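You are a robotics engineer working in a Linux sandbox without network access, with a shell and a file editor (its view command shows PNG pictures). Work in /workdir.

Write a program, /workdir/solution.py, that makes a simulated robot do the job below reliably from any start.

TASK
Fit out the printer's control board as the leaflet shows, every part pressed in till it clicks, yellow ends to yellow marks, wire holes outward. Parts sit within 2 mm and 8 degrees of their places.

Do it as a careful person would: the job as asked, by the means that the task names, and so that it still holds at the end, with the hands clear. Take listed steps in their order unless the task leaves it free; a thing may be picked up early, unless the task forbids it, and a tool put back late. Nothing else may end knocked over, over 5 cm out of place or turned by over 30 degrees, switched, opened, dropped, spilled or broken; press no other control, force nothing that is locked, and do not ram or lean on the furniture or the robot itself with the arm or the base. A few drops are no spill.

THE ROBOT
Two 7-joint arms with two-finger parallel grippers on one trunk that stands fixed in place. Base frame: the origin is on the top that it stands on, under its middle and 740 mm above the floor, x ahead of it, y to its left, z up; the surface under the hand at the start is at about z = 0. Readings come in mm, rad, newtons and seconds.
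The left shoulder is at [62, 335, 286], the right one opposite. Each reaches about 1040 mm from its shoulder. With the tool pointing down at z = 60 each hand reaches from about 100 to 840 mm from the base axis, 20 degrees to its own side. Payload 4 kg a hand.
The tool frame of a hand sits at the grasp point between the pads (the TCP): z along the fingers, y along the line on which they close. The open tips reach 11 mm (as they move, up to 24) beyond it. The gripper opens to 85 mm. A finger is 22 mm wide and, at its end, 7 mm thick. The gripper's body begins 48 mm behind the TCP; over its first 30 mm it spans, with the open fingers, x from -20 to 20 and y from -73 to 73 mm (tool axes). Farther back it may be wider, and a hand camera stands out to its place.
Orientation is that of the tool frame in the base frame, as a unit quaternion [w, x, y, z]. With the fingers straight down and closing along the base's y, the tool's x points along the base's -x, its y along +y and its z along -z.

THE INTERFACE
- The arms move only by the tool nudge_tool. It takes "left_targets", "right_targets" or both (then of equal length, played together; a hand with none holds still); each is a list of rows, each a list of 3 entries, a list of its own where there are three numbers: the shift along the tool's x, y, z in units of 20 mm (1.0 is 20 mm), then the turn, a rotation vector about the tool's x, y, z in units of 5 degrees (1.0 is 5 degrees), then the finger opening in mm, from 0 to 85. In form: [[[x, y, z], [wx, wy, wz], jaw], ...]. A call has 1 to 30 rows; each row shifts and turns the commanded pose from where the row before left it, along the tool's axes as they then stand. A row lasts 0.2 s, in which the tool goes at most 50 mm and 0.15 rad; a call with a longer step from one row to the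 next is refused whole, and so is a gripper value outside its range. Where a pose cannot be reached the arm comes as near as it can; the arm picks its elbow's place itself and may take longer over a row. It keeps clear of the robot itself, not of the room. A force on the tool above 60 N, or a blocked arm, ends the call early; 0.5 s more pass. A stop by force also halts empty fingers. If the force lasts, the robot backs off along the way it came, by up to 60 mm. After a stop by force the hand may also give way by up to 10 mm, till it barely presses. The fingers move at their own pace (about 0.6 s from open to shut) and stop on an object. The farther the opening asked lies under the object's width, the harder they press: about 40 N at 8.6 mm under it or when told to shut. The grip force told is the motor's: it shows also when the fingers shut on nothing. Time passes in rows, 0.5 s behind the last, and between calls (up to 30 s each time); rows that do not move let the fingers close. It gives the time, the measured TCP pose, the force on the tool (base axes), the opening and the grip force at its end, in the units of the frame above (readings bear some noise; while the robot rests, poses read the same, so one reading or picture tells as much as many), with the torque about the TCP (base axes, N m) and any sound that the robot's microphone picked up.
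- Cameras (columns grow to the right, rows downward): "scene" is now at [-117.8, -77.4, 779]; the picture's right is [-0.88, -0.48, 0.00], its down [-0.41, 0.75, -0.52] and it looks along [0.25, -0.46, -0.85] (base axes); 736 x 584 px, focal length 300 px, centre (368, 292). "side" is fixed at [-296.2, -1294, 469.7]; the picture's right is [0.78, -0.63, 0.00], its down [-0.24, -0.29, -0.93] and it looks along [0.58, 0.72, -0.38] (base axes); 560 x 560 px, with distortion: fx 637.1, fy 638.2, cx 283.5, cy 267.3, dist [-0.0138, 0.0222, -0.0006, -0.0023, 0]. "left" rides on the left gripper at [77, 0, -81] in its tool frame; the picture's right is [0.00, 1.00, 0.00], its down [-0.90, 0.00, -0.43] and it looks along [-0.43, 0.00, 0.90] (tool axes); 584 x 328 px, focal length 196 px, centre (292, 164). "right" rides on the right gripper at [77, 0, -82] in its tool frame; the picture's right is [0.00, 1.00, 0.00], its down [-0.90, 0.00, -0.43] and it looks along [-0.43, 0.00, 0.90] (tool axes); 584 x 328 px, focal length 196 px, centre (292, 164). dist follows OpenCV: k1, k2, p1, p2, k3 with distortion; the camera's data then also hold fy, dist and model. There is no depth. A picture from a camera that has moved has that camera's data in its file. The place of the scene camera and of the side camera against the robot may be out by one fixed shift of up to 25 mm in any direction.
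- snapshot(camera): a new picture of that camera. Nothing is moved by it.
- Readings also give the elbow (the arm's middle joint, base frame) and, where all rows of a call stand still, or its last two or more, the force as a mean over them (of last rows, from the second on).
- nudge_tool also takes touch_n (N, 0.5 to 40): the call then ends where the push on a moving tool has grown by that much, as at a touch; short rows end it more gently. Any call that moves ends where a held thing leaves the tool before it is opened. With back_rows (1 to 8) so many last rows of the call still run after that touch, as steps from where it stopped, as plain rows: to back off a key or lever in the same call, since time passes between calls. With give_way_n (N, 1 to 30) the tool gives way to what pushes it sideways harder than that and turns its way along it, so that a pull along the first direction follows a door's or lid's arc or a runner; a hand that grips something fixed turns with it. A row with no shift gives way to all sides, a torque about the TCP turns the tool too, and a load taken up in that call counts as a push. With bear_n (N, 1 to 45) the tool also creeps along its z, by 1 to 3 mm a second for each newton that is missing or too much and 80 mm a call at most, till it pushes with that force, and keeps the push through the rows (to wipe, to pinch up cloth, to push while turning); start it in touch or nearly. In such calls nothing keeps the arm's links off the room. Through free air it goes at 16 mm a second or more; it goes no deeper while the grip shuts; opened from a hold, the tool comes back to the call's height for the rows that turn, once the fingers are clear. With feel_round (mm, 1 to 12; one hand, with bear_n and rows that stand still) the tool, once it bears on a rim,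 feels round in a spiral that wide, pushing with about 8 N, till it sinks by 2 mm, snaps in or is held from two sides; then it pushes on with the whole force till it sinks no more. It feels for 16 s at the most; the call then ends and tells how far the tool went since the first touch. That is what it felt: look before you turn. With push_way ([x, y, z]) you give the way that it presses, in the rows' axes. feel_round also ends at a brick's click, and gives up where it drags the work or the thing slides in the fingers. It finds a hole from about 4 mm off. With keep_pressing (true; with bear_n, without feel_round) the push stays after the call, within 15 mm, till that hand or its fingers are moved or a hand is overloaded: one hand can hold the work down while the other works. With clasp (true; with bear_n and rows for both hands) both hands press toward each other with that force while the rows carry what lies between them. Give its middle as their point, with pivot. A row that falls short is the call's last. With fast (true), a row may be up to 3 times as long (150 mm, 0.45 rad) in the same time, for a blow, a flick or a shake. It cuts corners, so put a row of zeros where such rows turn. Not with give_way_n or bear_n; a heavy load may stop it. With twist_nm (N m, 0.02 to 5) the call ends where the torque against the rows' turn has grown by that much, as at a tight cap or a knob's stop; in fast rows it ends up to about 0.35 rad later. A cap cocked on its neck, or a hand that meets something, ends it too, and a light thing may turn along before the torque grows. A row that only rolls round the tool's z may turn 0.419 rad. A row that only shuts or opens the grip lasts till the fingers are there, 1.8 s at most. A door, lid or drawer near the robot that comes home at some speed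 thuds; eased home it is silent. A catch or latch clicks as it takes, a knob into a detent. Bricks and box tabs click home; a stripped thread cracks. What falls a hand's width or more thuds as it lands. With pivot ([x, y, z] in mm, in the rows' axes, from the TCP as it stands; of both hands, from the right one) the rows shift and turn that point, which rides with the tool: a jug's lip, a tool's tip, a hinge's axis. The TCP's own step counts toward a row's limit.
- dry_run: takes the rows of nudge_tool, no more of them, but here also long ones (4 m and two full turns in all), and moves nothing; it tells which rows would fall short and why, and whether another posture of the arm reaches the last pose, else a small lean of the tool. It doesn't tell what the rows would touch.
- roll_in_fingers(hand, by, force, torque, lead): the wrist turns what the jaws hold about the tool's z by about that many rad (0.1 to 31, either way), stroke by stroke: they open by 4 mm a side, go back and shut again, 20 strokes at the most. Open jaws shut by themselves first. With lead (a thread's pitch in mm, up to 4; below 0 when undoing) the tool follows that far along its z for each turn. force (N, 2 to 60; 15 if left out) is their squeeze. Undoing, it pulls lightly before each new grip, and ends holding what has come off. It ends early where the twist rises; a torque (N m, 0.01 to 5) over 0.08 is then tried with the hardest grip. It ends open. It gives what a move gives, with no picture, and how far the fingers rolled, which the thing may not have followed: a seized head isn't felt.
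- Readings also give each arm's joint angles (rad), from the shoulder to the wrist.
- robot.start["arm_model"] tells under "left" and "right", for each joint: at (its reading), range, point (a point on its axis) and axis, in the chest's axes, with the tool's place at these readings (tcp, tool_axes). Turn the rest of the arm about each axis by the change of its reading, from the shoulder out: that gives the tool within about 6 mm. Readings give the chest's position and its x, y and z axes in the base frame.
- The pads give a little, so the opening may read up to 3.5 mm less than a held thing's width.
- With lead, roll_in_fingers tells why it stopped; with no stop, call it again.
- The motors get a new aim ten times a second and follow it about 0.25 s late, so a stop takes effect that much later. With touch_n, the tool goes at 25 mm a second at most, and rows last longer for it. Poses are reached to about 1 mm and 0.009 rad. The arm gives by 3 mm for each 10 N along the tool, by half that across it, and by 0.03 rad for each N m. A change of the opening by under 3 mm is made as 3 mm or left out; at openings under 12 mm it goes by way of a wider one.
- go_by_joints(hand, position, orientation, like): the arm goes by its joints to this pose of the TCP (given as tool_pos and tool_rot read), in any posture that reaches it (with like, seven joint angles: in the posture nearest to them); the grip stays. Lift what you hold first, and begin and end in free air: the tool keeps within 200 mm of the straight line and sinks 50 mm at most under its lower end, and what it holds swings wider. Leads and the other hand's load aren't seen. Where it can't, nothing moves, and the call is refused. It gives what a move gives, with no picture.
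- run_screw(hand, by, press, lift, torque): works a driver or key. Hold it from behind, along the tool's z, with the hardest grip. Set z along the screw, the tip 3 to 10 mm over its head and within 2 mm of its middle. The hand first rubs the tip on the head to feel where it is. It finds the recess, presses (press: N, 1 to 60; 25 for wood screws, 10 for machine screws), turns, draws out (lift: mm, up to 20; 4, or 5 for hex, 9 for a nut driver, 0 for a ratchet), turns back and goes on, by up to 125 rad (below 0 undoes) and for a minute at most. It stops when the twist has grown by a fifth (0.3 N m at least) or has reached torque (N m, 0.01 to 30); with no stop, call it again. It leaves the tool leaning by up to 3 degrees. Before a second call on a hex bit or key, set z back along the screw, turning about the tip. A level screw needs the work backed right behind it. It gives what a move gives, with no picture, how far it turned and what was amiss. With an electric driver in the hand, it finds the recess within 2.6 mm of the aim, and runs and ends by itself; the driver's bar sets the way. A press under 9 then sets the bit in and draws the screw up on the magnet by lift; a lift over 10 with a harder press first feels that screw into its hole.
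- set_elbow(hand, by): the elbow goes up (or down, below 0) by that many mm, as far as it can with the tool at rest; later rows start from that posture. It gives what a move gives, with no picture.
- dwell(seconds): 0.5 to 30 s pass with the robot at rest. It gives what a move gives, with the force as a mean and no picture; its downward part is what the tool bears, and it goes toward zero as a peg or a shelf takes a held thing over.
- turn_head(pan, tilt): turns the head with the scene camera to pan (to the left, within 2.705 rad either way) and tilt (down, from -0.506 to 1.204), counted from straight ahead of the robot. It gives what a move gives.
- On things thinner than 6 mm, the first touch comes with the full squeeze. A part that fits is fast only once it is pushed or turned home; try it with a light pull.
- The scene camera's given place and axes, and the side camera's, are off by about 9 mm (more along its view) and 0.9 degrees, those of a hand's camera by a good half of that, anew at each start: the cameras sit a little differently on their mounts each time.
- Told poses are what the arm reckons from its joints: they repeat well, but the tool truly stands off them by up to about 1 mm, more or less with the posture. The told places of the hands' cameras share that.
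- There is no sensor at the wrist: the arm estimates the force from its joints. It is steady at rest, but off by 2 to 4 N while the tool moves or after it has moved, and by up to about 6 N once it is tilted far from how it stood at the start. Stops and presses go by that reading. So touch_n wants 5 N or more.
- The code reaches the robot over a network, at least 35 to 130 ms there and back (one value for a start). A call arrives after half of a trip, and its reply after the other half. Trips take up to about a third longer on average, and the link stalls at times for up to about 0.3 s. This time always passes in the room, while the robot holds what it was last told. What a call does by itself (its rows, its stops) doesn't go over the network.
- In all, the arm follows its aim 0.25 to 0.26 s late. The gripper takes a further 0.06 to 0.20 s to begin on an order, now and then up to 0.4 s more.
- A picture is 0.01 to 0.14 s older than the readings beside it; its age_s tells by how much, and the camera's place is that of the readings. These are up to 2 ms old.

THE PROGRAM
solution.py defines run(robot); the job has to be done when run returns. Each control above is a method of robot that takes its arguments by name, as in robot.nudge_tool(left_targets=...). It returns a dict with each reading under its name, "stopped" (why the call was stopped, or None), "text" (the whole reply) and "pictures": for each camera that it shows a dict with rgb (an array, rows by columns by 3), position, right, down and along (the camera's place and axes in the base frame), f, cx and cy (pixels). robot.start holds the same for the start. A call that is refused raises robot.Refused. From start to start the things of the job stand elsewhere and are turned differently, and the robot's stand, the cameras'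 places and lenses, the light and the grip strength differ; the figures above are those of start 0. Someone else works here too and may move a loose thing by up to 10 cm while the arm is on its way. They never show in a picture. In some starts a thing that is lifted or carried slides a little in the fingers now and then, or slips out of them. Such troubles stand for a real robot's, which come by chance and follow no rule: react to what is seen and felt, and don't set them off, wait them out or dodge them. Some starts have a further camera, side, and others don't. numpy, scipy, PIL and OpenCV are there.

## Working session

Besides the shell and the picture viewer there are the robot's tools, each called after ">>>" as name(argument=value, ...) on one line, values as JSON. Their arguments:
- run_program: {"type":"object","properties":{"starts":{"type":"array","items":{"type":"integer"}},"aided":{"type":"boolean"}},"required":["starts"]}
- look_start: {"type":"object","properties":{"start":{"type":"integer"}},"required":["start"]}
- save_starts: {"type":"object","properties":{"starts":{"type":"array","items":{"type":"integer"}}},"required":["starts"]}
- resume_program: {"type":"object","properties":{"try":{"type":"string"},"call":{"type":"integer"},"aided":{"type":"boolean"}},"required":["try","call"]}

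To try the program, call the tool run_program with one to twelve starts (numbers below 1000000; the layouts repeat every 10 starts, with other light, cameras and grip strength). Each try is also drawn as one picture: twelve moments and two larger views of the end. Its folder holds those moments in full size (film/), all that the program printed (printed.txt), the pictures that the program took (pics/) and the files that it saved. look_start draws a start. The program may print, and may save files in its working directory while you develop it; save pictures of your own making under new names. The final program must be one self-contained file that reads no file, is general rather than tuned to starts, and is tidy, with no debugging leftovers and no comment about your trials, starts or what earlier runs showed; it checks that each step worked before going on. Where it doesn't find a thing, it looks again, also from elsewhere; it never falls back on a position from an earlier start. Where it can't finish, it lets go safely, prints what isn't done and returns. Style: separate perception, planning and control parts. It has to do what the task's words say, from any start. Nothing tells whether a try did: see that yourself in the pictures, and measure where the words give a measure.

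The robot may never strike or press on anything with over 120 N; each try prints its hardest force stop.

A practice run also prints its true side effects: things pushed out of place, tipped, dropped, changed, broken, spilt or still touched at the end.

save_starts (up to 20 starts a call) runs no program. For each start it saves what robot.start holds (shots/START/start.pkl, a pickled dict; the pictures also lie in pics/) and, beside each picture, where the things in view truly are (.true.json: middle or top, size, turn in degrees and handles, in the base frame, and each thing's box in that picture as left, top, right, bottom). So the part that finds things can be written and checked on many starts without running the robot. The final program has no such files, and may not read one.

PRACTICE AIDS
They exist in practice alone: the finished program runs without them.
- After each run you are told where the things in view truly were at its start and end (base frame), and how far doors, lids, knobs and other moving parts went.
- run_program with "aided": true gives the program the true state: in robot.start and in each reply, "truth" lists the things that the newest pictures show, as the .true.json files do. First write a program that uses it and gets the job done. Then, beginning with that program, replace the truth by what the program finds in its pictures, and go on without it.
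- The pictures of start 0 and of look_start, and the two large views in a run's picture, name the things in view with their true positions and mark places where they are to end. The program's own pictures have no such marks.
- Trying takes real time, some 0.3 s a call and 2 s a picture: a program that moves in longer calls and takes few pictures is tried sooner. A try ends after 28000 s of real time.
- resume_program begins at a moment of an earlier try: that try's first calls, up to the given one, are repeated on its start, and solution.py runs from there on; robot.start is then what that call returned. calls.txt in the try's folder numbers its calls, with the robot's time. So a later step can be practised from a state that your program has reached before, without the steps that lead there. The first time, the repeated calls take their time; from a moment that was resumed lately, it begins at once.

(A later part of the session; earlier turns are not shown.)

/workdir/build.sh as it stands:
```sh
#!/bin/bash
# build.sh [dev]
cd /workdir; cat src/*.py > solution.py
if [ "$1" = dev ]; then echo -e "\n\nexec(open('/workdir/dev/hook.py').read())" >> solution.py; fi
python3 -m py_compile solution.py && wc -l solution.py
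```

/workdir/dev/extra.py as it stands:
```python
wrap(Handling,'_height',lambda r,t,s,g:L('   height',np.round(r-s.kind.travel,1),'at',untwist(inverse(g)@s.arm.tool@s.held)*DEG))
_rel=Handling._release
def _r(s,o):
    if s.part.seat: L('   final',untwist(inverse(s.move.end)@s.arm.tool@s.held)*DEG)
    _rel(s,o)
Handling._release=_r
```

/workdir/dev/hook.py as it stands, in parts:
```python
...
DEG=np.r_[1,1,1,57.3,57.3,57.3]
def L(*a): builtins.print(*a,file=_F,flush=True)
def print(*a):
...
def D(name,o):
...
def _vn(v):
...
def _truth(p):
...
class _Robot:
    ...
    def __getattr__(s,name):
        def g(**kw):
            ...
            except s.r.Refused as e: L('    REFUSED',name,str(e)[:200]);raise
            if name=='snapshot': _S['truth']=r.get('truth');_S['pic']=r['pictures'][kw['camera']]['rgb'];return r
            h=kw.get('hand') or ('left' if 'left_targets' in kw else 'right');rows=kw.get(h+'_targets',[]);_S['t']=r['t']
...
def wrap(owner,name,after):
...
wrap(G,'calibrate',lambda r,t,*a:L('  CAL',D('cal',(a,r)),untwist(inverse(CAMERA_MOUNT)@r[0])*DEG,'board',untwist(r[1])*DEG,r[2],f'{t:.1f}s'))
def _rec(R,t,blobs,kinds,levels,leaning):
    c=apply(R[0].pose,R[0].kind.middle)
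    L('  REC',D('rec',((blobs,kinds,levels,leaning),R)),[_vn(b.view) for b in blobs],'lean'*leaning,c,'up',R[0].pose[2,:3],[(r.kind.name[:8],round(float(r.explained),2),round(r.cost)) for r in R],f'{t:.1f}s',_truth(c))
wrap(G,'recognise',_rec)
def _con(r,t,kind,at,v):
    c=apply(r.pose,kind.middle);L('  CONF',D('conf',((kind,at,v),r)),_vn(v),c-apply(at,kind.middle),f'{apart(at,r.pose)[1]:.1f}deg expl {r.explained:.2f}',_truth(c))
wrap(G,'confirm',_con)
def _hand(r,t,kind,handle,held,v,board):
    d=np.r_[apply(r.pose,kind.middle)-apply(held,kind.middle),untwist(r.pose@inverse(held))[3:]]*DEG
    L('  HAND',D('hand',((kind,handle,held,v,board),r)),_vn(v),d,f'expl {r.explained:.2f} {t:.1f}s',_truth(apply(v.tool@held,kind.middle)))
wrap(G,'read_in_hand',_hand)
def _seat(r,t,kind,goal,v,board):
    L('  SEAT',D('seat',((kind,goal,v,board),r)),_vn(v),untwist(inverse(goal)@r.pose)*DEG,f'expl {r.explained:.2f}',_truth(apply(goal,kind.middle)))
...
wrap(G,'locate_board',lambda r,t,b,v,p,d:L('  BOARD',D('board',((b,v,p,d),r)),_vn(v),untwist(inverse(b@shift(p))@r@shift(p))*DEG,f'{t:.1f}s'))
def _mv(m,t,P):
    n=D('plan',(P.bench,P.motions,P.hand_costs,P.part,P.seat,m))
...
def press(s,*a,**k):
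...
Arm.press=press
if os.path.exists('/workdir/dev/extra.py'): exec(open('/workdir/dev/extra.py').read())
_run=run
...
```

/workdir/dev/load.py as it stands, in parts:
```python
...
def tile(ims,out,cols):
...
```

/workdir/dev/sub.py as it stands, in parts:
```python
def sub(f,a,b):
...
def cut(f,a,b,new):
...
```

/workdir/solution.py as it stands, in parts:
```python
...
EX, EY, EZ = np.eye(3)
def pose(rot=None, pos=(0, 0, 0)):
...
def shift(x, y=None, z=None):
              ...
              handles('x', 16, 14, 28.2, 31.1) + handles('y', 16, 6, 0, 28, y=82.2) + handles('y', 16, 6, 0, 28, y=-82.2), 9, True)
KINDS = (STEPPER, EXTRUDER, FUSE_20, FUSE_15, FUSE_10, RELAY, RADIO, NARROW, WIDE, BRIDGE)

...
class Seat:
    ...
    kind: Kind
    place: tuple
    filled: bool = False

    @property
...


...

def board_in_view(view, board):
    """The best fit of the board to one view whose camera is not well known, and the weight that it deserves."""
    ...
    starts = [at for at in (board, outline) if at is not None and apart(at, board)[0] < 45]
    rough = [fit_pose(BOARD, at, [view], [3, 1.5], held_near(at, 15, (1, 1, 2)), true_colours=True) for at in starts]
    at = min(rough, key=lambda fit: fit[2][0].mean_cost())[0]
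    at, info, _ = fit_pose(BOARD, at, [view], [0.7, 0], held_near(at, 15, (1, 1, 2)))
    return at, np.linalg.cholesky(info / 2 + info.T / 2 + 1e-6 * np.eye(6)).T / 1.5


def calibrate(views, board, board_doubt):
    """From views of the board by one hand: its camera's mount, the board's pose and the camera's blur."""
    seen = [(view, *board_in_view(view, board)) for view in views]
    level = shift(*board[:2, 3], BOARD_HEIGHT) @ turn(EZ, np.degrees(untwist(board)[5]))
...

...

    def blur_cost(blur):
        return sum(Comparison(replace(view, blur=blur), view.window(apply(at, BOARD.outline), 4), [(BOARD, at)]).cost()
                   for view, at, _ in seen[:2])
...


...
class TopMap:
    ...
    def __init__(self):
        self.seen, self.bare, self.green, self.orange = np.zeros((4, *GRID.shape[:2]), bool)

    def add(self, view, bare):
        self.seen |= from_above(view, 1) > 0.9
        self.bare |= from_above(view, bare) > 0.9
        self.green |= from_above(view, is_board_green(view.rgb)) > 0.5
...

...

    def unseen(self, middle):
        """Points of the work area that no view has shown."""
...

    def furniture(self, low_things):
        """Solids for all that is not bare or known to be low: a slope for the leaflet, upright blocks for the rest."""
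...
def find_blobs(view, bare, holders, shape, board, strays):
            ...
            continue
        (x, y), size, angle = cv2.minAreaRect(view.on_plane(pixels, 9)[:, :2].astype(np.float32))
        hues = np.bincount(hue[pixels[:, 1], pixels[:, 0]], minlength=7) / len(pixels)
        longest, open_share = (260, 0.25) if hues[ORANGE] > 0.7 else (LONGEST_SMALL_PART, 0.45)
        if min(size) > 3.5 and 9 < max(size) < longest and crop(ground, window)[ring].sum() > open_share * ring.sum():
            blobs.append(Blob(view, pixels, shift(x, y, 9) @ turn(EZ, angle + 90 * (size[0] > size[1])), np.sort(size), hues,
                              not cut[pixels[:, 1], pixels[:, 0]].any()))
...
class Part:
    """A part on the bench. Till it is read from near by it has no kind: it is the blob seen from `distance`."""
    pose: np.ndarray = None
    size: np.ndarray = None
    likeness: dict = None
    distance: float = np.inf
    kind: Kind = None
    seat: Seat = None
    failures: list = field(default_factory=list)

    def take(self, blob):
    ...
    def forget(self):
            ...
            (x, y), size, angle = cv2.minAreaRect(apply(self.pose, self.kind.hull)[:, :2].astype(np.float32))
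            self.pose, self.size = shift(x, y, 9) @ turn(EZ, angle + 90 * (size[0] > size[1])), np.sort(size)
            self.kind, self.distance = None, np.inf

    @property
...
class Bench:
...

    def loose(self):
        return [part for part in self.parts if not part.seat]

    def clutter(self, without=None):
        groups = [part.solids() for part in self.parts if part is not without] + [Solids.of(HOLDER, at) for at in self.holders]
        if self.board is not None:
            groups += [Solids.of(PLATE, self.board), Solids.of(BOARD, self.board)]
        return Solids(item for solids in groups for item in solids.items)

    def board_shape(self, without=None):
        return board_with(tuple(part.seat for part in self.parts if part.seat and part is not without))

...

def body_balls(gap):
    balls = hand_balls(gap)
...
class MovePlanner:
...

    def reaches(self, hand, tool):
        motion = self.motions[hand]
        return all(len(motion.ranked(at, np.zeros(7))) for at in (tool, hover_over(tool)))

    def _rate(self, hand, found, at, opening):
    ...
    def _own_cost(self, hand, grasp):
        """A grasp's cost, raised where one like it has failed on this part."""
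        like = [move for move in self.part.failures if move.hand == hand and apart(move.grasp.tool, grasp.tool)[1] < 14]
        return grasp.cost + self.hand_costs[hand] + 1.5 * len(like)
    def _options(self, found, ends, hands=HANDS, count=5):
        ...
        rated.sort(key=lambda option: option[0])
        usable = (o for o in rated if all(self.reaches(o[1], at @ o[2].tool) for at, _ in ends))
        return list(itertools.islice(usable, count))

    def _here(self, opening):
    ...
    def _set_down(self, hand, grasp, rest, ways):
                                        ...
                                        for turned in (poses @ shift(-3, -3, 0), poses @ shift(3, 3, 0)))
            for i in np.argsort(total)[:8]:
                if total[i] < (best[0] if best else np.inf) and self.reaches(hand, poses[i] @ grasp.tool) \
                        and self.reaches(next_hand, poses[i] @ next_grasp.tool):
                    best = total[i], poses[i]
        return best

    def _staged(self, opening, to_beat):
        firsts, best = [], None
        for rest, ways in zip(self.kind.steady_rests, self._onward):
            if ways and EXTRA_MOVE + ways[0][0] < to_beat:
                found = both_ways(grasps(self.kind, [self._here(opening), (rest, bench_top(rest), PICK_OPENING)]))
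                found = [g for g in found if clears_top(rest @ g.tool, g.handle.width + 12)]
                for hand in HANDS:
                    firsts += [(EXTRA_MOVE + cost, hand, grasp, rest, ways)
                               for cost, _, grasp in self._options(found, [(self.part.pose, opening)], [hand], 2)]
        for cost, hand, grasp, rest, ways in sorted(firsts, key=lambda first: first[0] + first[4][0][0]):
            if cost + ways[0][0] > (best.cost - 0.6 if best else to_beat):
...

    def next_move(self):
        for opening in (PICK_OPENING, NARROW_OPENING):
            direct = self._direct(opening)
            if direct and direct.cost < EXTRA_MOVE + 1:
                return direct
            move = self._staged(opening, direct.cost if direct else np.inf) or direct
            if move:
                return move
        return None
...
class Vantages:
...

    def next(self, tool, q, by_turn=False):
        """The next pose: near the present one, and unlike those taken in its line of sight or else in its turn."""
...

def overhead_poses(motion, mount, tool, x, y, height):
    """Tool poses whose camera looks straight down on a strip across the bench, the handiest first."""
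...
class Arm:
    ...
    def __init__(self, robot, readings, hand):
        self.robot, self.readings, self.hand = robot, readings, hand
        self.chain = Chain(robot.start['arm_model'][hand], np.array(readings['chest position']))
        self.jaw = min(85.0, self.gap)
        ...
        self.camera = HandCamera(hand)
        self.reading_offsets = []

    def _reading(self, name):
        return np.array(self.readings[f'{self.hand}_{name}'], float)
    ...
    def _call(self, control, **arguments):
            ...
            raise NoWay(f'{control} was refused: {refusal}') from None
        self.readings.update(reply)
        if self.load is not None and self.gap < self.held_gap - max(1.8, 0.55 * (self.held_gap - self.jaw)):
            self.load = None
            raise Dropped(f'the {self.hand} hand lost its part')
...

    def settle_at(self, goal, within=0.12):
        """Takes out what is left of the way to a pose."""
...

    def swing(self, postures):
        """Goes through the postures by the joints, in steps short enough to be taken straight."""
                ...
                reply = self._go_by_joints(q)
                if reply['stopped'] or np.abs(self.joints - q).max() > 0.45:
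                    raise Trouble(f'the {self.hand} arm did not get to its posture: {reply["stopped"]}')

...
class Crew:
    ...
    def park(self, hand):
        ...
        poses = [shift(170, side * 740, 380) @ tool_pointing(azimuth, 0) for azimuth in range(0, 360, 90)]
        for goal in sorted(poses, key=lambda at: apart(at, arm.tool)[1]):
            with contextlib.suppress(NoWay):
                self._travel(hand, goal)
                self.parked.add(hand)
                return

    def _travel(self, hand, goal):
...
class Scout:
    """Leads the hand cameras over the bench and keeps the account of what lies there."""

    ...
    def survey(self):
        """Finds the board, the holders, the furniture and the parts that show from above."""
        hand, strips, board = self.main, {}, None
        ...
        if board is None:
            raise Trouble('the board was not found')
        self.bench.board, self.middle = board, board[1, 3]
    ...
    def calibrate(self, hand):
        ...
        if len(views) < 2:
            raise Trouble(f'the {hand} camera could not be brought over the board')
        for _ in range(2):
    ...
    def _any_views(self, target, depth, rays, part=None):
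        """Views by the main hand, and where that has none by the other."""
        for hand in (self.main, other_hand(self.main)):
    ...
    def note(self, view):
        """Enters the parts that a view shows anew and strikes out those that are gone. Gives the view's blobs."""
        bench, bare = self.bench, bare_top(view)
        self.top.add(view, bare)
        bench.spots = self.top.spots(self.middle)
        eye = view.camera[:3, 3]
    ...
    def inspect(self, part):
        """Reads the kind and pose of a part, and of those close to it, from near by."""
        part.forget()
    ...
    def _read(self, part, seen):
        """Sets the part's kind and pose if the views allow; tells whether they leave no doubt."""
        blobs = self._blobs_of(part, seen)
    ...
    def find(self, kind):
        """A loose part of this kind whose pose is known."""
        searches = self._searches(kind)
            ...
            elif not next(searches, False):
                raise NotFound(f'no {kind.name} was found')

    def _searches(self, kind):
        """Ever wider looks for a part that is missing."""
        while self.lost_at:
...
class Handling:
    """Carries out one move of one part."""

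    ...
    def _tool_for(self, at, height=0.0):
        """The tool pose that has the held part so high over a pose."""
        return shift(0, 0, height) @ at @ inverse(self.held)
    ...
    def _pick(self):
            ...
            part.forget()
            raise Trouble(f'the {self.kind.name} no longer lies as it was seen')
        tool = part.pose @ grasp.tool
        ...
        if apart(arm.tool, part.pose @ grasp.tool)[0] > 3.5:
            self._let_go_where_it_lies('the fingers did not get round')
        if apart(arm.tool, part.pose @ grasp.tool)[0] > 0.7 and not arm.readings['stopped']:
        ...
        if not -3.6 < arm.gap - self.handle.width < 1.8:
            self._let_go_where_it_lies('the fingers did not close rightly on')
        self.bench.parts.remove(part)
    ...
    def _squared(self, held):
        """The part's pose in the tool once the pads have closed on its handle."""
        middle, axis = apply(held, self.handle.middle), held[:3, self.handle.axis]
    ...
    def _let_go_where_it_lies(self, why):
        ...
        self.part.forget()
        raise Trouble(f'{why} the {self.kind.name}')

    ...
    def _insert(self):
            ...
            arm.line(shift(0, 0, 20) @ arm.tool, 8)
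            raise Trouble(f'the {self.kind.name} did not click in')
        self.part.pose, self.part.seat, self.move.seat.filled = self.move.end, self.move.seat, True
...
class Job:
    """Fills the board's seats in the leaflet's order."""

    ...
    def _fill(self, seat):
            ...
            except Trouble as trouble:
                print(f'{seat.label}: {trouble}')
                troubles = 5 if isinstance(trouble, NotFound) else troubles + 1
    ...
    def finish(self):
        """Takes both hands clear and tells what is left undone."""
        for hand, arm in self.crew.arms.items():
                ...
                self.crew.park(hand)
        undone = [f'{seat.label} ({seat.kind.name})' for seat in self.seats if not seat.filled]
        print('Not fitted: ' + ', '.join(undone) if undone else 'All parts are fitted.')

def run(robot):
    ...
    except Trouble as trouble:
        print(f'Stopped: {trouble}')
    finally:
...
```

```bash
cd /workdir/dev; cat > e1.py <<'EOF'
from sub import *
# ---- scene
sub('e_scene','''def board_in_view(view, board):''','''def board_in_view(shape, view, board):''')
sub('e_scene','''    rough = [fit_pose(BOARD, at, [view], [3, 1.5]''','''    rough = [fit_pose(shape, at, [view], [3, 1.5]''')
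sub('e_scene','''    at, info, _ = fit_pose(BOARD, at, [view], [0.7, 0]''','''    at, info, _ = fit_pose(shape, at, [view], [0.7, 0]''')
sub('e_scene','''def calibrate(views, board, board_doubt):''','''def calibrate(shape, views, board, board_doubt):''')
sub('e_scene','''*board_in_view(view, board))''','''*board_in_view(shape, view, board))''')
sub('e_scene','''view.window(apply(at, BOARD.outline), 4), [(BOARD, at)])''','''view.window(apply(at, shape.outline), 4), [(shape, at)])''')
sub('e_scene','''        self.seen, self.bare, self.green, self.orange = np.zeros((4, *GRID.shape[:2]), bool)''','''        self.bare, self.green, self.orange = np.zeros((3, *GRID.shape[:2]), bool)''')
sub('e_scene','''        self.seen |= from_above(view, 1) > 0.9
''','')
cut('e_scene','    def unseen(self, middle):','    def furniture(','''    def unexplained(self, middle, known):
        """Points of the work area that have not been seen bare and where nothing is known to be."""
        cells = ~self.bare & (GRID[..., 0] > OPEN_ZONE[0] - 20) & (GRID[..., 0] < 500) & (np.abs(GRID[..., 1] - middle) < WORK_SPAN)
        cells[cells] = known.clearance(np.c_[GRID[cells], np.zeros(cells.sum())] + (0, 0, 6, 0)) > 5
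        return GRID[opened(cells, 3)]

''')
# ---- things
sub('e_things','''        (x, y), size, angle = cv2.minAreaRect(view.on_plane(pixels, 9)[:, :2].astype(np.float32))
''','''        z = 9 + (BOARD_HEIGHT + 3) * (on_board[pixels[:, 1], pixels[:, 0]].mean() > 0.6)
        (x, y), size, angle = cv2.minAreaRect(view.on_plane(pixels, z)[:, :2].astype(np.float32))
''')
sub('e_things','''shift(x, y, 9) @ turn(EZ, angle''','''shift(x, y, z) @ turn(EZ, angle''')
sub('b_things','''KINDS = (STEPPER,''','''TERMINALS = (NARROW, WIDE)
KINDS = (STEPPER,''')
# ---- moves
sub('g_moves','''    seat: Seat = None
    failures: list''','''    seat: Seat = None
    checked: bool = False
    failures: list''')
sub('g_moves','''    """A part on the bench. Till it is read from near by it has no kind: it is the blob seen from `distance`."""''',
'''    """A part on the bench. Till it is read from near by it has no kind: it is the blob seen from `distance`.

    It is `checked` once it has been looked at for its own sake where it is now.
    """''')
sub('g_moves','''            self.pose, self.size = shift(x, y, 9) @ turn(EZ, angle + 90 * (size[0] > size[1])), np.sort(size)
            self.kind, self.distance = None, np.inf
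''','''            z = 9 if self.centre[2] < BOARD_HEIGHT else self.centre[2]
            self.pose, self.size = shift(x, y, z) @ turn(EZ, angle + 90 * (size[0] > size[1])), np.sort(size)
            self.likeness = {kind: float(kind is self.kind) for kind in KINDS}
            self.kind, self.seat, self.distance, self.checked = None, None, np.inf, False
''')
sub('g_moves','''    def loose(self):
        return [part for part in self.parts if not part.seat]
''','''    def loose(self):
        return [part for part in self.parts if not part.seat]

    def seated(self):
        return [part for part in self.parts if part.seat]

    def is_filled(self, seat):
        return any(part.seat is seat for part in self.parts)
''')
sub('g_moves','''part.seat for part in self.parts if part.seat and part is not without''','''part.seat for part in self.seated() if part is not without''')
sub('b_things','''    place: tuple
    filled: bool = False
''','''    place: tuple
''')
sub('g_moves','''    def reaches(self, hand, tool):
        motion = self.motions[hand]
        return all(len(motion.ranked(at, np.zeros(7))) for at in (tool, hover_over(tool)))
''','''    def effort(self, hand, tool):
        """A cost for the arm's posture at a grasp and over it; infinite where it has none."""
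        there = self.motions[hand].awkwardness(tool)
        return there if np.isinf(there) else (there + self.motions[hand].awkwardness(hover_over(tool))) / 3
''')
sub('g_moves','''        usable = (o for o in rated if all(self.reaches(o[1], at @ o[2].tool) for at, _ in ends))
        return list(itertools.islice(usable, count))
''','''        best = []
        for cost, hand, grasp in rated:
            if len(best) == count and cost > best[-1][0] - 0.3:
                break
            cost += sum(self.effort(hand, at @ grasp.tool) for at, _ in ends)
            if np.isfinite(cost):
                best = sorted(best + [(cost, hand, grasp)], key=lambda option: option[0])[:count]
        return best
''')
sub('g_moves','''            for i in np.argsort(total)[:8]:
                if total[i] < (best[0] if best else np.inf) and self.reaches(hand, poses[i] @ grasp.tool) \\
                        and self.reaches(next_hand, poses[i] @ next_grasp.tool):
                    best = total[i], poses[i]
''','''            for i in np.argsort(total)[:10]:
                least = best[0] - 0.1 if best else np.inf
                if total[i] < least:
                    total[i] += self.effort(hand, poses[i] @ grasp.tool) + self.effort(next_hand, poses[i] @ next_grasp.tool)
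                if total[i] < least:
                    best = total[i], poses[i]
''')
sub('g_moves','''    def next_move(self):
        for opening in (PICK_OPENING, NARROW_OPENING):
            direct = self._direct(opening)
''','''    def next_move(self):
        """A part that doesn't lie flat on the bench is laid down there first, where its pose can be read finely."""
        flat = resting(self.kind, self.part.pose, [0.0, HOLDER.high[0, 2]], 2) is not None
        for opening in (PICK_OPENING, NARROW_OPENING):
            direct = self._direct(opening)
            if direct and not flat:
                direct.cost += 2 * EXTRA_MOVE
''')
sub('g_moves','''def body_balls(gap):''','''def way_up(kind, at, clutter):
    """Shifts, one after the other, that lift a lying part without catching it under something."""
    points = apply(at, np.vstack([kind.hull, kind.body.corners.reshape(-1, 3)]))
    near = clutter.near(apply(at, kind.middle), kind.shape.radius + 45)

    def depth(aside):
        way = np.vstack([np.linspace((0, 0, 0), aside, 12), aside + np.arange(1, 35)[:, None] * EZ])
        return np.maximum(0.6 - near.clearance(np.c_[points, np.zeros(len(points))] + np.c_[way, np.zeros(len(way))][:, None]).min(1), 0).sum()
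    sides = [np.zeros(3)] + [turn(EZ, a)[:3, 0] * mm + (0, 0, 1.5) for mm in (5, 10, 16) for a in range(0, 360, 45)]
    aside = min(sides, key=lambda side: depth(side) + 0.3 * np.linalg.norm(side))
    return [aside] * bool(aside.any()) + [45 * EZ]


def release_opening(tool, width, clutter):
    """How far each finger may open in a seat."""
    for opening in (6.0, 5.0, 4.0):
        finger = finger_balls(width + 2 * opening)
        balls = placed(np.vstack([finger, finger * (1, -1, 1, 1)]), np.array([blend(tool, hover_over(tool), s) for s in (0, 0.2, 0.4)]))
        if clutter.clearance(balls).min() > 2:
            return opening
    return RELEASE_OPENING


def body_balls(gap):''')
# ---- views
cut('g_views','    def next(self, tool, q, by_turn=False):','def overhead_poses','''    def next(self, tool, by_turn=False, facing=None):
        """The next pose: near the present one, and unlike those taken in its line of sight or else in its turn.

        With `facing`, a line of sight along that axis is preferred.
        """
        if not len(self.tools):
            return None

        def degrees_from(other):
            return np.degrees(np.arccos(np.clip(((self.tools[:, :3, :3] * other[:3, :3]).sum((1, 2)) - 1) / 2, -1, 1)))
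        turns, mm = degrees_from(tool), np.linalg.norm(self.tools[:, :3, 3] - tool[:3, 3], axis=1)
        costs = self.costs + turns / 120 + mm / 800
        if facing is not None:
            costs -= 6 * np.minimum(np.abs(self.sights @ facing), 0.7)
        if self.taken and by_turn:
            costs -= 6 * np.minimum(np.min([degrees_from(self.tools[i]) for i in self.taken], axis=0) / 80, 1)
        elif self.taken:
            angles = np.degrees(np.arccos(np.clip(self.sights @ self.sights[self.taken].T, -1, 1))).min(1)
            costs += 0.7 * (turns > 45) - 4 * np.minimum(angles / 45, 1)
        least, best = np.inf, None
        for i in np.argsort(costs)[:120]:
            if costs[i] >= least - 0.2:
                break
            cost = costs[i] + self.motion.awkwardness(self.tools[i])
            least, best = min((least, best), (cost, i), key=lambda choice: choice[0])
            self.costs[i] += np.inf if np.isinf(cost) else 0
        if best is None:
            return None
        self.costs[best] = np.inf
        self.taken.append(best)
        return self.tools[best]


def showing_poses(motion, mount, tool, middle, spots):
    """Tool poses like the given one from which the camera has bare top behind the middle of a held part."""
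    sight = tool[:3, :3] @ unit(middle - mount[:3, 3])
    spots = np.c_[spots, np.zeros((len(spots), 2))]
    room = (motion.clutter + motion.furniture).clearance(spots + (0, 0, 8, 0), 70)
    room = np.minimum(room, ball_gaps(spots[:, None], np.vstack([motion.chain.column, motion.other])))
    tools, costs = [], []
    for steep, yaw in itertools.product((58, 35), (0, -35, 35)):
        more = max(0, np.degrees(np.arccos(-sight[2])) - steep)
        turned = turn(EZ, yaw) @ turn(unit(np.cross(sight, -EZ) + 1e-9), more) @ pose(tool[:3, :3])
        ray = turned[:3, :3] @ unit(middle - mount[:3, 3])
        tools.append(np.tile(turned, (len(spots), 1, 1)))
        tools[-1][:, :3, 3] = spots[:, :3] + ray * 100 / ray[2] - apply(turned, middle)
        costs.append(np.linalg.norm(tools[-1][:, :3, 3] - tool[:3, 3], axis=1) / 120 + (70 - room) / 10 + (more + abs(yaw)) / 40)
    tools = np.concatenate(tools)[np.argsort(np.concatenate(costs))[:400]]
    return (at for at in tools[motion.hand_room(tools) > 12] if motion.awkwardness(at) < 1.5)


''')
# ---- control
sub('h_control','''        self.readings.update(reply)
''','''        self.readings.update(reply)
        self.heard_pop |= 'pop' in str(reply.get('heard'))
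''')
sub('h_control','''        self.reading_offsets = []
''','''        self.reading_offsets = []
        self.heard_pop = False
''')
cut('h_control','    def settle_at(','    def swing(','')
sub('h_control','''                if reply['stopped'] or np.abs(self.joints - q).max() > 0.45:
''','''                if reply['stopped'] or np.abs(self.joints - q).max() > 0.45 or apart(self.tool, self.chain.forward(q)[2][0])[0] > 25:
''')
sub('h_control','''        for goal in sorted(poses, key=lambda at: apart(at, arm.tool)[1]):
            with contextlib.suppress(NoWay):
                self._travel(hand, goal)
                self.parked.add(hand)
                return
''','''        motion = self.motion(hand)
        for goal in sorted(poses, key=lambda at: apart(at, arm.tool)[1] / 90 + motion.awkwardness(at))[:3]:
            with contextlib.suppress(NoWay):
                self._travel(hand, goal)
                break
        self.parked.add(hand)
''')
EOF
python3 e1.py
cat > ../src/i_scout.py <<'EOF'


# ======================================================================================
# Control: looking over the bench
# ======================================================================================

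STRIP = 200.0


class Scout:
    """Leads the hand cameras over the bench and keeps the account of what lies there."""

    def __init__(self, crew, bench, head_picture):
        self.crew, self.bench, self.top = crew, bench, TopMap()
        eye, along = np.array(head_picture['position']), np.array(head_picture['along'])
        self.middle = float(np.clip(eye[1] - along[1] * eye[2] / min(along[2], -0.3), -700, 700))
        self.main = 'right' if self.middle < 0 else 'left'
        self.lost_at, self.blind = [], set()

    def survey(self):
        """Finds the board, the holders, the furniture and the parts that show from above."""
        hand, bench, strips = self.main, self.bench, {}
        self.crew.arms[hand].open_to(85)
        ways = np.sign(self.middle - self.crew.arms[hand].tool[1, 3]) * np.array([-2, -1, 0, 1, 2, 3, 4, 5, -3, -4, -5])
        for count, y in enumerate(self.middle + STRIP * ways):
            strips[y] = self._overhead(hand, 240, y, 330) if abs(y) < 1050 else None
            if count >= 4 and strips[y] or count == 4:
                bench.board = find_board([view for view in strips.values() if view])
                if bench.board is not None:
                    break
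        else:
            raise Trouble('the board was not found')
        self.middle = bench.board[1, 3]
        for y in np.r_[min(strips) - STRIP * np.arange(1, 4), max(strips) + STRIP * np.arange(1, 4)]:
            if abs(y - self.middle) < WORK_SPAN + 40:
                strips[y] = self._overhead(hand, 240, y, 330)
        if not self.calibrate(hand):
            raise Trouble(f'the {hand} camera could not be brought over the board')
        views = [self.crew.arms[hand].camera.revised(view) for view in strips.values() if view]
        bench.holders, bench.furniture = find_holders(views), Solids()
        for view in views:
            self.note(view)
        bench.furniture = self.top.furniture(replace(bench, parts=[part for part in bench.parts if part.long]).clutter())
        bench.parts = [part for part in bench.parts if self._in_work_area(part.centre)]

    def calibrate(self, hand):
        """Finds out, from views of the board, how a hand's camera sits on its mount. Tells whether that is known."""
        bench, camera = self.bench, self.crew.arms[hand].camera
        if camera.calibrated or hand in self.blind:
            return camera.calibrated
        first = not self.crew.arms[other_hand(hand)].camera.calibrated
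        views = list(itertools.islice(self._views(hand, bench.board[:3, 3], 175, WIDE_RAYS, by_turn=True), 6))
        if len(views) < 2:
            self.blind.add(hand)
            return False
        for _ in range(4):
            before = camera.mount
            camera.mount, board, camera.blur = calibrate(bench.board_shape(), views, bench.board, 20 if first else 1)
            bench.board = board if first else bench.board
            views = [camera.revised(view) for view in views]
            if max(apart(before, camera.mount)) < 1:
                break
        camera.calibrated = True
        return True

    def _overhead(self, hand, x, y, height):
        arm = self.crew.arms[hand]
        for tool in itertools.islice(overhead_poses(self.crew.motion(hand, True), arm.camera.mount, arm.tool, x, y, height), 3):
            with contextlib.suppress(NoWay):
                self.crew.go(hand, tool)
                return self.crew.look(hand)
        return None

    def _views(self, hand, target, depth, rays, part=None, by_turn=False):
        """Views of a point from ever new sides; of a part whose pose is known, toward its telling side."""
        arm = self.crew.arms[hand]
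        arm.open_to(85)
        vantages = Vantages(self.crew.motion(hand, True), arm.camera.mount,
                            self.bench.clutter(part) + self.bench.furniture, target, depth, rays)
        for _ in range(14):
            facing = part.pose[:3, 0 if part.kind in TERMINALS else 2] if part and part.kind else None
            tool = vantages.next(arm.tool, by_turn, facing)
            if tool is None:
                return
            try:
                self.crew.go(hand, tool)
            except NoWay:
                vantages.taken.pop()
            else:
                yield self.crew.look(hand)

    def _any_views(self, target, depth, rays, part=None):
        """Views by the main hand, and where that has none by the other."""
        for hand in (self.main, other_hand(self.main)):
            if self.calibrate(hand):
                yield from self._views(hand, target, depth, rays, part)

    def _in_work_area(self, point):
        return (OPEN_ZONE[0] - 30 < point[0] < 560 and abs(point[1] - self.middle) < WORK_SPAN + 40
                and self.bench.furniture.clearance(np.r_[point, 0])[()] > -5)

    def _trued_up(self, view, point):
        place = apply(inverse(self.bench.board), point) * (1, 1, 0)
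        return trued_up(view, self.bench.board_shape(), self.bench.board, place)

    def note(self, view, strays=False):
        """Enters the parts that a view shows anew and strikes out those that are gone.

        Gives the view's blobs; with `strays` also those on the board, which are not entered.
        """
        bench, bare = self.bench, bare_top(view)
        self.top.add(view, bare)
        bench.spots = self.top.spots(self.middle)
        eye = view.camera[:3, 3]
        blobs = find_blobs(view, bare, bench.holders, bench.board_shape(), bench.board, strays)
        blobs = [blob for blob in blobs if self._in_work_area(blob.pose[:3, 3]) and unit(eye - blob.pose[:3, 3])[2] > 0.5]
        plain = bare | is_pink(view.rgb)
        for part in bench.loose():
            corners = part.solids().corners()
            mask = cover(view, corners)
            own = [blob for blob in blobs if blob.share_in(mask) > 0.3]
            if not own and view.shows(corners.reshape(-1, 3)).all() and plain[mask].mean() > 0.95:
                self.lose(part)
                continue
            nearest = min(own, key=lambda blob: np.linalg.norm(blob.pose[:3, 3] - part.centre), default=None)
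            if nearest and not part.kind and not part.checked and nearest.whole and nearest.distance < part.distance - 20:
                part.take(nearest)
        self._enter([blob for blob in blobs if blob.pose[2, 3] < BOARD_HEIGHT], view)
        return blobs

    def _enter(self, blobs, view):
        known = cover(view, [corners for part in self.bench.loose() for corners in part.solids().corners()], 3)
        self.bench.parts += [Part().take(blob) for blob in blobs if blob.share_in(known) < 0.3]

    def lose(self, part):
        if part in self.bench.parts:
            self.bench.parts.remove(part)
            self.lost_at.append(part.centre)

    def inspect(self, part):
        """Reads the kind and pose of a part, and of those close to it, from near by."""
        part.forget()
        bench, seen = self.bench, []
        stray = bench.beside_board(part.centre, 0) and not part.long
        rays = WIDE_RAYS + ((-0.45, -0.35), (0.45, -0.35)) if part.long else NEAR_RAYS
        for view in self._any_views(part.centre, 165 if part.long else 105, rays, part):
            seen.append(self.note(self._trued_up(view, part.centre) if stray else view, stray))
            if part not in bench.parts:
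                return
            if len(seen) in (3, 5, 7) and (self._read(part, seen) or len(seen) == (7 if part.kind else 5)):
                break
        else:
            self._read(part, seen)
        part.checked = True
        if part.kind is None and (part.centre[2] > BOARD_HEIGHT or len(self._blobs_of(part, seen)) < 2):
            bench.parts.remove(part)
        for other in bench.loose():
            if not other.kind and not other.checked and other.solids().clearance(np.r_[part.centre, 0], 99)[()] < 45:
                other.checked = self._read(other, seen)

    @staticmethod
    def _blobs_of(part, seen):
        def off(blob):
            sight = unit(blob.pose[:3, 3] - blob.view.camera[:3, 3])
            return np.linalg.norm(np.cross(blob.pose[:3, 3] - part.centre, sight))
        nearest = [min(blobs, key=off) for blobs in seen if blobs]
        return sorted((blob for blob in nearest if off(blob) < (70 if part.long else 18)), key=lambda blob: not blob.whole)

    def _read(self, part, seen):
        """Sets the part's kind and pose if the views allow; tells whether they leave no doubt."""
        bench, blobs = self.bench, self._blobs_of(part, seen)
        if len(blobs) < 2:
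            return False
        likeness = {kind: np.mean([blob.likeness(kind) for blob in blobs]) for kind in KINDS}
        kinds = [kind for kind in KINDS if likeness[kind] > max(0.4, max(likeness.values()) - 0.25)]
        kinds = [BRIDGE] if BRIDGE in kinds else kinds
        if not kinds:
            return False
        leaning = bool(bench.clutter(part).clearance(np.r_[crossing(blobs), 0])[()] < 15) and not part.long
        levels = [0.0] + [HOLDER.high[0, 2], BOARD_HEIGHT + PLATE.high[0, 2], BOARD_HEIGHT] * leaning
        readings = recognise(blobs, kinds, levels, leaning, bench.scenery(part))
        if readings[0].explained < GOOD_READING and not leaning and not part.long:
            readings = sorted(readings + recognise(blobs, kinds, levels, True, bench.scenery(part)), key=lambda reading: reading.cost)
        best = readings[0]
        if best.explained < FAIR_READING:
            return False
        part.kind, part.pose, part.likeness = best.kind, best.pose, likeness
        alike, sure = [best.pose], best.explained > GOOD_READING and len(blobs) > 2
        if best.kind in TERMINALS:
            alike.append(best.pose @ turn(EZ, 180))
            evidence = sum(hole_evidence(best.kind, best.pose, blob.view) for blob in blobs)
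            part.pose, sure = alike[evidence < 0], sure and abs(evidence) > 0.8
        rivals = [r for r in readings if r.kind is not best.kind or not any(same_pose(best.kind, r.pose, at) for at in alike)]
        return sure and all(r.cost > 1.04 * best.cost for r in rivals)

    def find(self, kind):
        """A loose part of this kind whose pose is known."""
        searches = self._searches(kind)
        while True:
            ready = [part for part in self.bench.loose() if part.checked and part.kind is kind]
            likely = [part for part in self.bench.loose() if not part.checked and (
                part.kind is kind if part.kind else part.likeness[kind] > max(0.45, max(part.likeness.values()) - 0.2))]
            least = min((len(part.failures) for part in likely), default=np.inf)
            if any(len(part.failures) <= least + 1 for part in ready):
                return min(reversed(ready), key=lambda part: len(part.failures))
            if likely:
                self.inspect(max(likely, key=lambda part: part.likeness[kind] - len(part.failures)))
            elif not next(searches, False):
                raise NotFound(f'no {kind.name} was found')

    def _searches(self, kind):
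        """Ever wider looks for a part that is missing."""
        while self.lost_at:
            point = np.r_[self.lost_at.pop()[:2], 10]
            for view in itertools.islice(self._any_views(point, 220, WIDE_RAYS), 2):
                self.note(view)
                yield True
            if self.bench.beside_board(point, 40):
                yield from self._search_board(kind)
        yield from self._search_gaps()
        for part in self.bench.loose():
            part.distance = np.inf
        for y in self.middle + 150 * np.array([0, -1, -2, -3, 1, 2, 3]):
            view = self._overhead(self.main, 220, y, 250)
            if view:
                self.note(view)
                yield True
        yield from self._search_board(kind)
        yield from self._search_edges()
        for part in sorted(self.bench.loose(), key=lambda part: -part.likeness[kind] - 0.5 * (part.kind is None))[:4]:
            self.inspect(part)
            yield True

    def _search_gaps(self):
        """Looks where the top has not been seen bare."""
        tried = [arm.chain.column[0] for arm in self.crew.arms.values()] + [HEAD_POST[0]]
        for _ in range(10):
            cells = self.top.unexplained(self.middle, self.bench.clutter() + self.bench.furniture)
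            cells = cells[ball_gaps(np.c_[cells, np.zeros(len(cells))][:, None], np.array(tried)) > 8]
            if not len(cells):
                return
            tried.append(np.r_[cells[np.abs(cells[:, 1] - self.middle).argmin()], 30])
            for view in itertools.islice(self._any_views(tried[-1][:3], 190, WIDE_RAYS), 1):
                self.note(view)
                yield True

    def _search_board(self, kind):
        """Looks for a part that lies on the board."""
        for y in (-50, 50):
            middle = apply(self.bench.board, (0, y, 0))
            for view in itertools.islice(self._any_views(middle, 150, WIDE_RAYS), 2):
                view = self._trued_up(view, middle)
                self._enter([blob for blob in self.note(view, True) if blob.likeness(kind) > 0.65], view)
                yield True

    def _search_edges(self):
        """Looks round the board from near by."""
        for x, y in ((-85, -70), (-85, 70), (0, 120), (85, 70), (85, -70), (0, -120)):
            target = apply(self.bench.board, (x, y, 8 - BOARD_HEIGHT))
            for view in itertools.islice(self._any_views(target, 140, WIDE_RAYS), 2):
                self.note(view)
                yield True

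    def check_seats(self, parts):
        """Looks whether these parts sit rightly in their seats; one that doesn't counts as loose again."""
        middle = np.mean([part.centre for part in parts], axis=0)
        spread = max(np.linalg.norm(part.centre - middle) + part.kind.body.radius for part in parts)
        views = list(itertools.islice(self._any_views(middle, 95 + 0.7 * spread, WIDE_RAYS, parts[0]), 2))
        for part in parts:
            part.checked = True
            if not self._sits(part, views):
                near = itertools.islice(self._any_views(part.centre, 165 if part.long else 100, NEAR_RAYS, part), 3)
                if not self._sits(part, list(near), True):
                    print(f'{part.seat.label}: the {part.kind.name} does not sit rightly')
                    part.forget()

    def _sits(self, part, views, if_unclear=False):
        views = [self._trued_up(view, part.centre) for view in views if view.shows(part.centre[None]).all()]
        if not views:
            return if_unclear
        planned, others = read_in_seat(part.kind, part.pose, views, self.bench.scenery(part))
        off = [r for r in others if not same_pose(part.kind, r.pose, part.pose, 1.8, 7)]
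        if part.kind in TERMINALS:
            off = [r for r in off if r.pose[:3, 0] @ part.pose[:3, 0] > 0]
            if sum(hole_evidence(part.kind, part.pose, view) for view in views) < (-0.8 if if_unclear else 0.5):
                return False
        if if_unclear:
            return planned.explained > 0.15 and all(r.cost > 0.8 * planned.cost for r in off)
        return planned.explained > FAIR_READING and all(r.cost > 0.92 * planned.cost for r in off)
EOF
cat > ../src/j_work.py <<'EOF'


# ======================================================================================
# Control: picking, laying down and pressing in
# ======================================================================================

PROBE_FORCE, FEEL_FORCE, PRESS_FORCES = 15.0, 18.0, (34.0, 34.0, 40.0)


def clicked(reply):
    return 'snap' in str(reply.get('heard'))


class Handling:
    """Carries out one move of one part."""

    def __init__(self, crew, scout, part, move):
        self.crew, self.scout, self.bench = crew, scout, crew.bench
        self.part, self.move, self.kind, self.handle = part, move, part.kind, move.grasp.handle
        self.arm = crew.arms[move.hand]
        self.held = self.picked_at = None

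    def carry_out(self):
        try:
            self._pick()
            if self.move.seat:
                self._insert()
            else:
                self._lay_down(self._tool_for(self.move.end), 0.0)
        except Trouble:
            if self.arm.load is not None:
                with contextlib.suppress(Dropped):
                    self._put_back()
            if self.part not in self.bench.parts:
                self.scout.lost_at.append(self.arm.tool[:3, 3])
            raise

    def _look(self):
        return self.crew.look(self.arm.hand)

    def _go(self, tool):
        self.crew.go(self.arm.hand, tool)

    def _tool_for(self, at, height=0.0):
        """The tool pose that has the held part so high over a pose."""
        return shift(0, 0, height) @ at @ inverse(self.held)

    def _confirm(self, least):
        """Refines the lying part's pose from a new view."""
        reading = confirm(self.kind, self.part.pose, self._look(), self.bench.scenery(self.part))
        if reading.explained < least or not same_pose(self.kind, reading.pose, self.part.pose, 4, 10):
            return False
        self.part.pose = reading.pose
        return True

    def _pick(self):
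        arm, part, grasp = self.arm, self.part, self.move.grasp
        if not self.scout.calibrate(arm.hand):
            raise Trouble(f'the {arm.hand} camera could not be brought over the board')
        self.crew.park(other_hand(arm.hand))
        arm.open_to(self.handle.width + 2 * self.move.opening)
        self._go(hover_over(part.pose @ grasp.tool))
        if not self._confirm(0.2):
            part.forget()
            raise Trouble(f'the {self.kind.name} no longer lies as it was seen')
        tool = part.pose @ grasp.tool
        steps = ((3, 26), (2, 20), (1, 14), (0.5, 9), (0, 5), (0, 2), (0, 0))
        arm.feel_along([shift(0, 0, up) @ tool @ shift(0, 0, -back) for up, back in steps], 11)
        self._confirm(0.2)
        if apart(arm.tool, part.pose @ grasp.tool)[0] > 3.5:
            self._let_go_where_it_lies('the fingers did not get round')
        if apart(arm.tool, part.pose @ grasp.tool)[0] > 0.7 and not arm.readings['stopped']:
            arm.line(part.pose @ grasp.tool, 2, touch_n=10)
        self.held = self._squared(inverse(arm.tool) @ part.pose)
        arm.grip(self.handle.width)
        if not -3.6 < arm.gap - self.handle.width < 1.8:
            self._let_go_where_it_lies('the fingers did not close rightly on')
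        self.bench.parts.remove(part)
        arm.load, self.picked_at = placed(self.kind.balls(), self.held), arm.tool
        for way in way_up(self.kind, part.pose, self.bench.clutter()):
            arm.line(shift(way) @ arm.tool, 10)

    def _squared(self, held):
        """The part's pose in the tool once the pads have closed on its handle."""
        middle, axis = apply(held, self.handle.middle), held[:3, self.handle.axis]
        square = pose(Rotation.align_vectors([np.sign(axis[1]) * EY], [axis])[0].as_matrix())
        return shift(middle * (1, 0, 1)) @ square @ shift(-middle) @ held

    def _let_go_where_it_lies(self, why):
        self.arm.open_to(max(self.arm.gap, self.handle.width + 2 * self.move.opening))
        self.arm.line(hover_over(self.arm.tool), 10)
        self.part.forget()
        raise Trouble(f'{why} the {self.kind.name}')

    def _read_hold(self):
        """Looks how the part sits in the fingers; tells whether it was seen there."""
        reading = read_in_hand(self.kind, self.handle, self.held, self._look())
        if reading.explained > FAIR_READING:
            self.held, self.arm.load = reading.pose, placed(self.kind.balls(), reading.pose)
        return reading.explained > FAIR_READING

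    def _lay_down(self, tool, floor):
        """Lowers the hand to about this pose, till the part rests at the floor's height, and lets go."""
        self._go(shift(0, 0, 25) @ tool)
        seen = self._read_hold()
        tool = shift(0, 0, max(floor - apply(tool @ self.held, self.kind.hull)[:, 2].min(), -0.8)) @ tool
        self.arm.feel_along([shift(0, 0, z) @ tool for z in (17, 13, 10, 7, 4.5, 2.5, 1, 0, -0.5)], 10)
        flat = resting(self.kind, self.arm.tool @ self.held, [0.0], 15)
        self.part.pose = self.arm.tool @ self.held if flat is None else flat
        self.bench.parts.append(self.part)
        self._release(self.move.opening)
        if flat is None or not seen or not self._confirm(GOOD_READING):
            self.part.forget()

    def _put_back(self):
        """Lays the part down where it was taken, or failing that right under the hand."""
        try:
            self._lay_down(self.picked_at, apply(self.move.start, self.kind.hull)[:, 2].min())
        except NoWay:
            self.arm.line(shift(0, 0, 12 - self.arm.tool[2, 3]) @ self.arm.tool, 6, touch_n=9)
            self._release(PICK_OPENING)
        self.part.forget()

    def _release(self, opening, about=None):
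        """Opens the fingers and draws them back; if a pose is given, from evenly round a part that stands there."""
        arm = self.arm
        arm.open_to(max(12.0, self.handle.width + 2 * opening))
        aside = 0 if about is None else apply(inverse(arm.tool) @ about, self.handle.middle)[1]
        if abs(aside) > 0.8:
            arm.line(arm.tool @ shift(0, np.clip(aside, -2.5, 2.5), 0))
        arm.line(hover_over(arm.tool), 8)

    def _insert(self):
        for attempt, force in enumerate(PRESS_FORCES):
            self._check_hold()
            goal = self._aim()
            if self._press_home(goal, force, attempt):
                break
            self.arm.line(shift(0, 0, 32) @ self.arm.tool, 8)
        else:
            raise Trouble(f'the {self.kind.name} did not click in')
        opening = release_opening(self.arm.tool, self.handle.width, self.bench.clutter())
        self.part.pose, self.part.seat, self.part.checked = self.move.end, self.move.seat, False
        self.bench.parts.append(self.part)
        self._release(opening, goal)

    def _check_hold(self):
        """Shows the held part to the camera against bare top, and makes sure that it can still be seated so."""
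        arm, middle = self.arm, apply(self.held, self.kind.middle)
        poses = showing_poses(self.crew.motion(arm.hand), arm.camera.mount, self._tool_for(self.move.end, 60), middle, self.bench.spots)
        for tool in itertools.islice(poses, 0, 12, 4):
            with contextlib.suppress(NoWay):
                self._go(tool)
                if self._read_hold():
                    break
        else:
            raise Trouble(f'the {self.kind.name} was not seen in the fingers')
        if not has_room(self._tool_for(self.move.end), self.handle.width, self.bench.clutter()):
            raise Trouble(f'the {self.kind.name} has slid too far in the fingers')

    def _aim(self):
        """Brings the part to just over its seat, as the camera shows the board; gives the seat's pose."""
        arm, travel, board = self.arm, self.kind.travel, self.bench.board
        in_board, goal = inverse(board) @ self.move.end, self.move.end
        self._go(self._tool_for(goal, travel + 24))
        for heights in ((19, 14, 10, 7), (5,)):
            view = self._look()
            view = without(view, Solids.of(self.kind.shape, view.tool @ self.held).corners(), 4)
            goal = locate_board(self.bench.board_shape(), board, view, np.array(self.move.seat.place)) @ in_board
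            arm.feel_along([self._tool_for(goal, travel + z) for z in heights], 11)
        for z in (3.2, 1.5):
            if not arm.readings['stopped']:
                arm.line(self._tool_for(goal, travel + z), touch_n=11)
        return goal

    def _offset(self, goal):
        """How far the part is beside its seat, and how far its pins are in."""
        x, y, z = (inverse(goal) @ self.arm.tool @ self.held)[:3, 3]
        return np.hypot(x, y), self.kind.travel - z

    def _press_home(self, goal, force, attempt):
        """Presses lightly, feels for the holes if the pins stand on the rim, and presses hard only once they are in."""
        arm = self.arm
        if self._offset(goal)[1] < -3.5:
            return False
        if clicked(arm.press(-EZ, PROBE_FORCE)):
            return True
        if -2.5 < self._offset(goal)[1] < 1.3 and clicked(arm.press(-EZ, FEEL_FORCE, feel_round=3 + attempt)):
            return True
        aside, depth = self._offset(goal)
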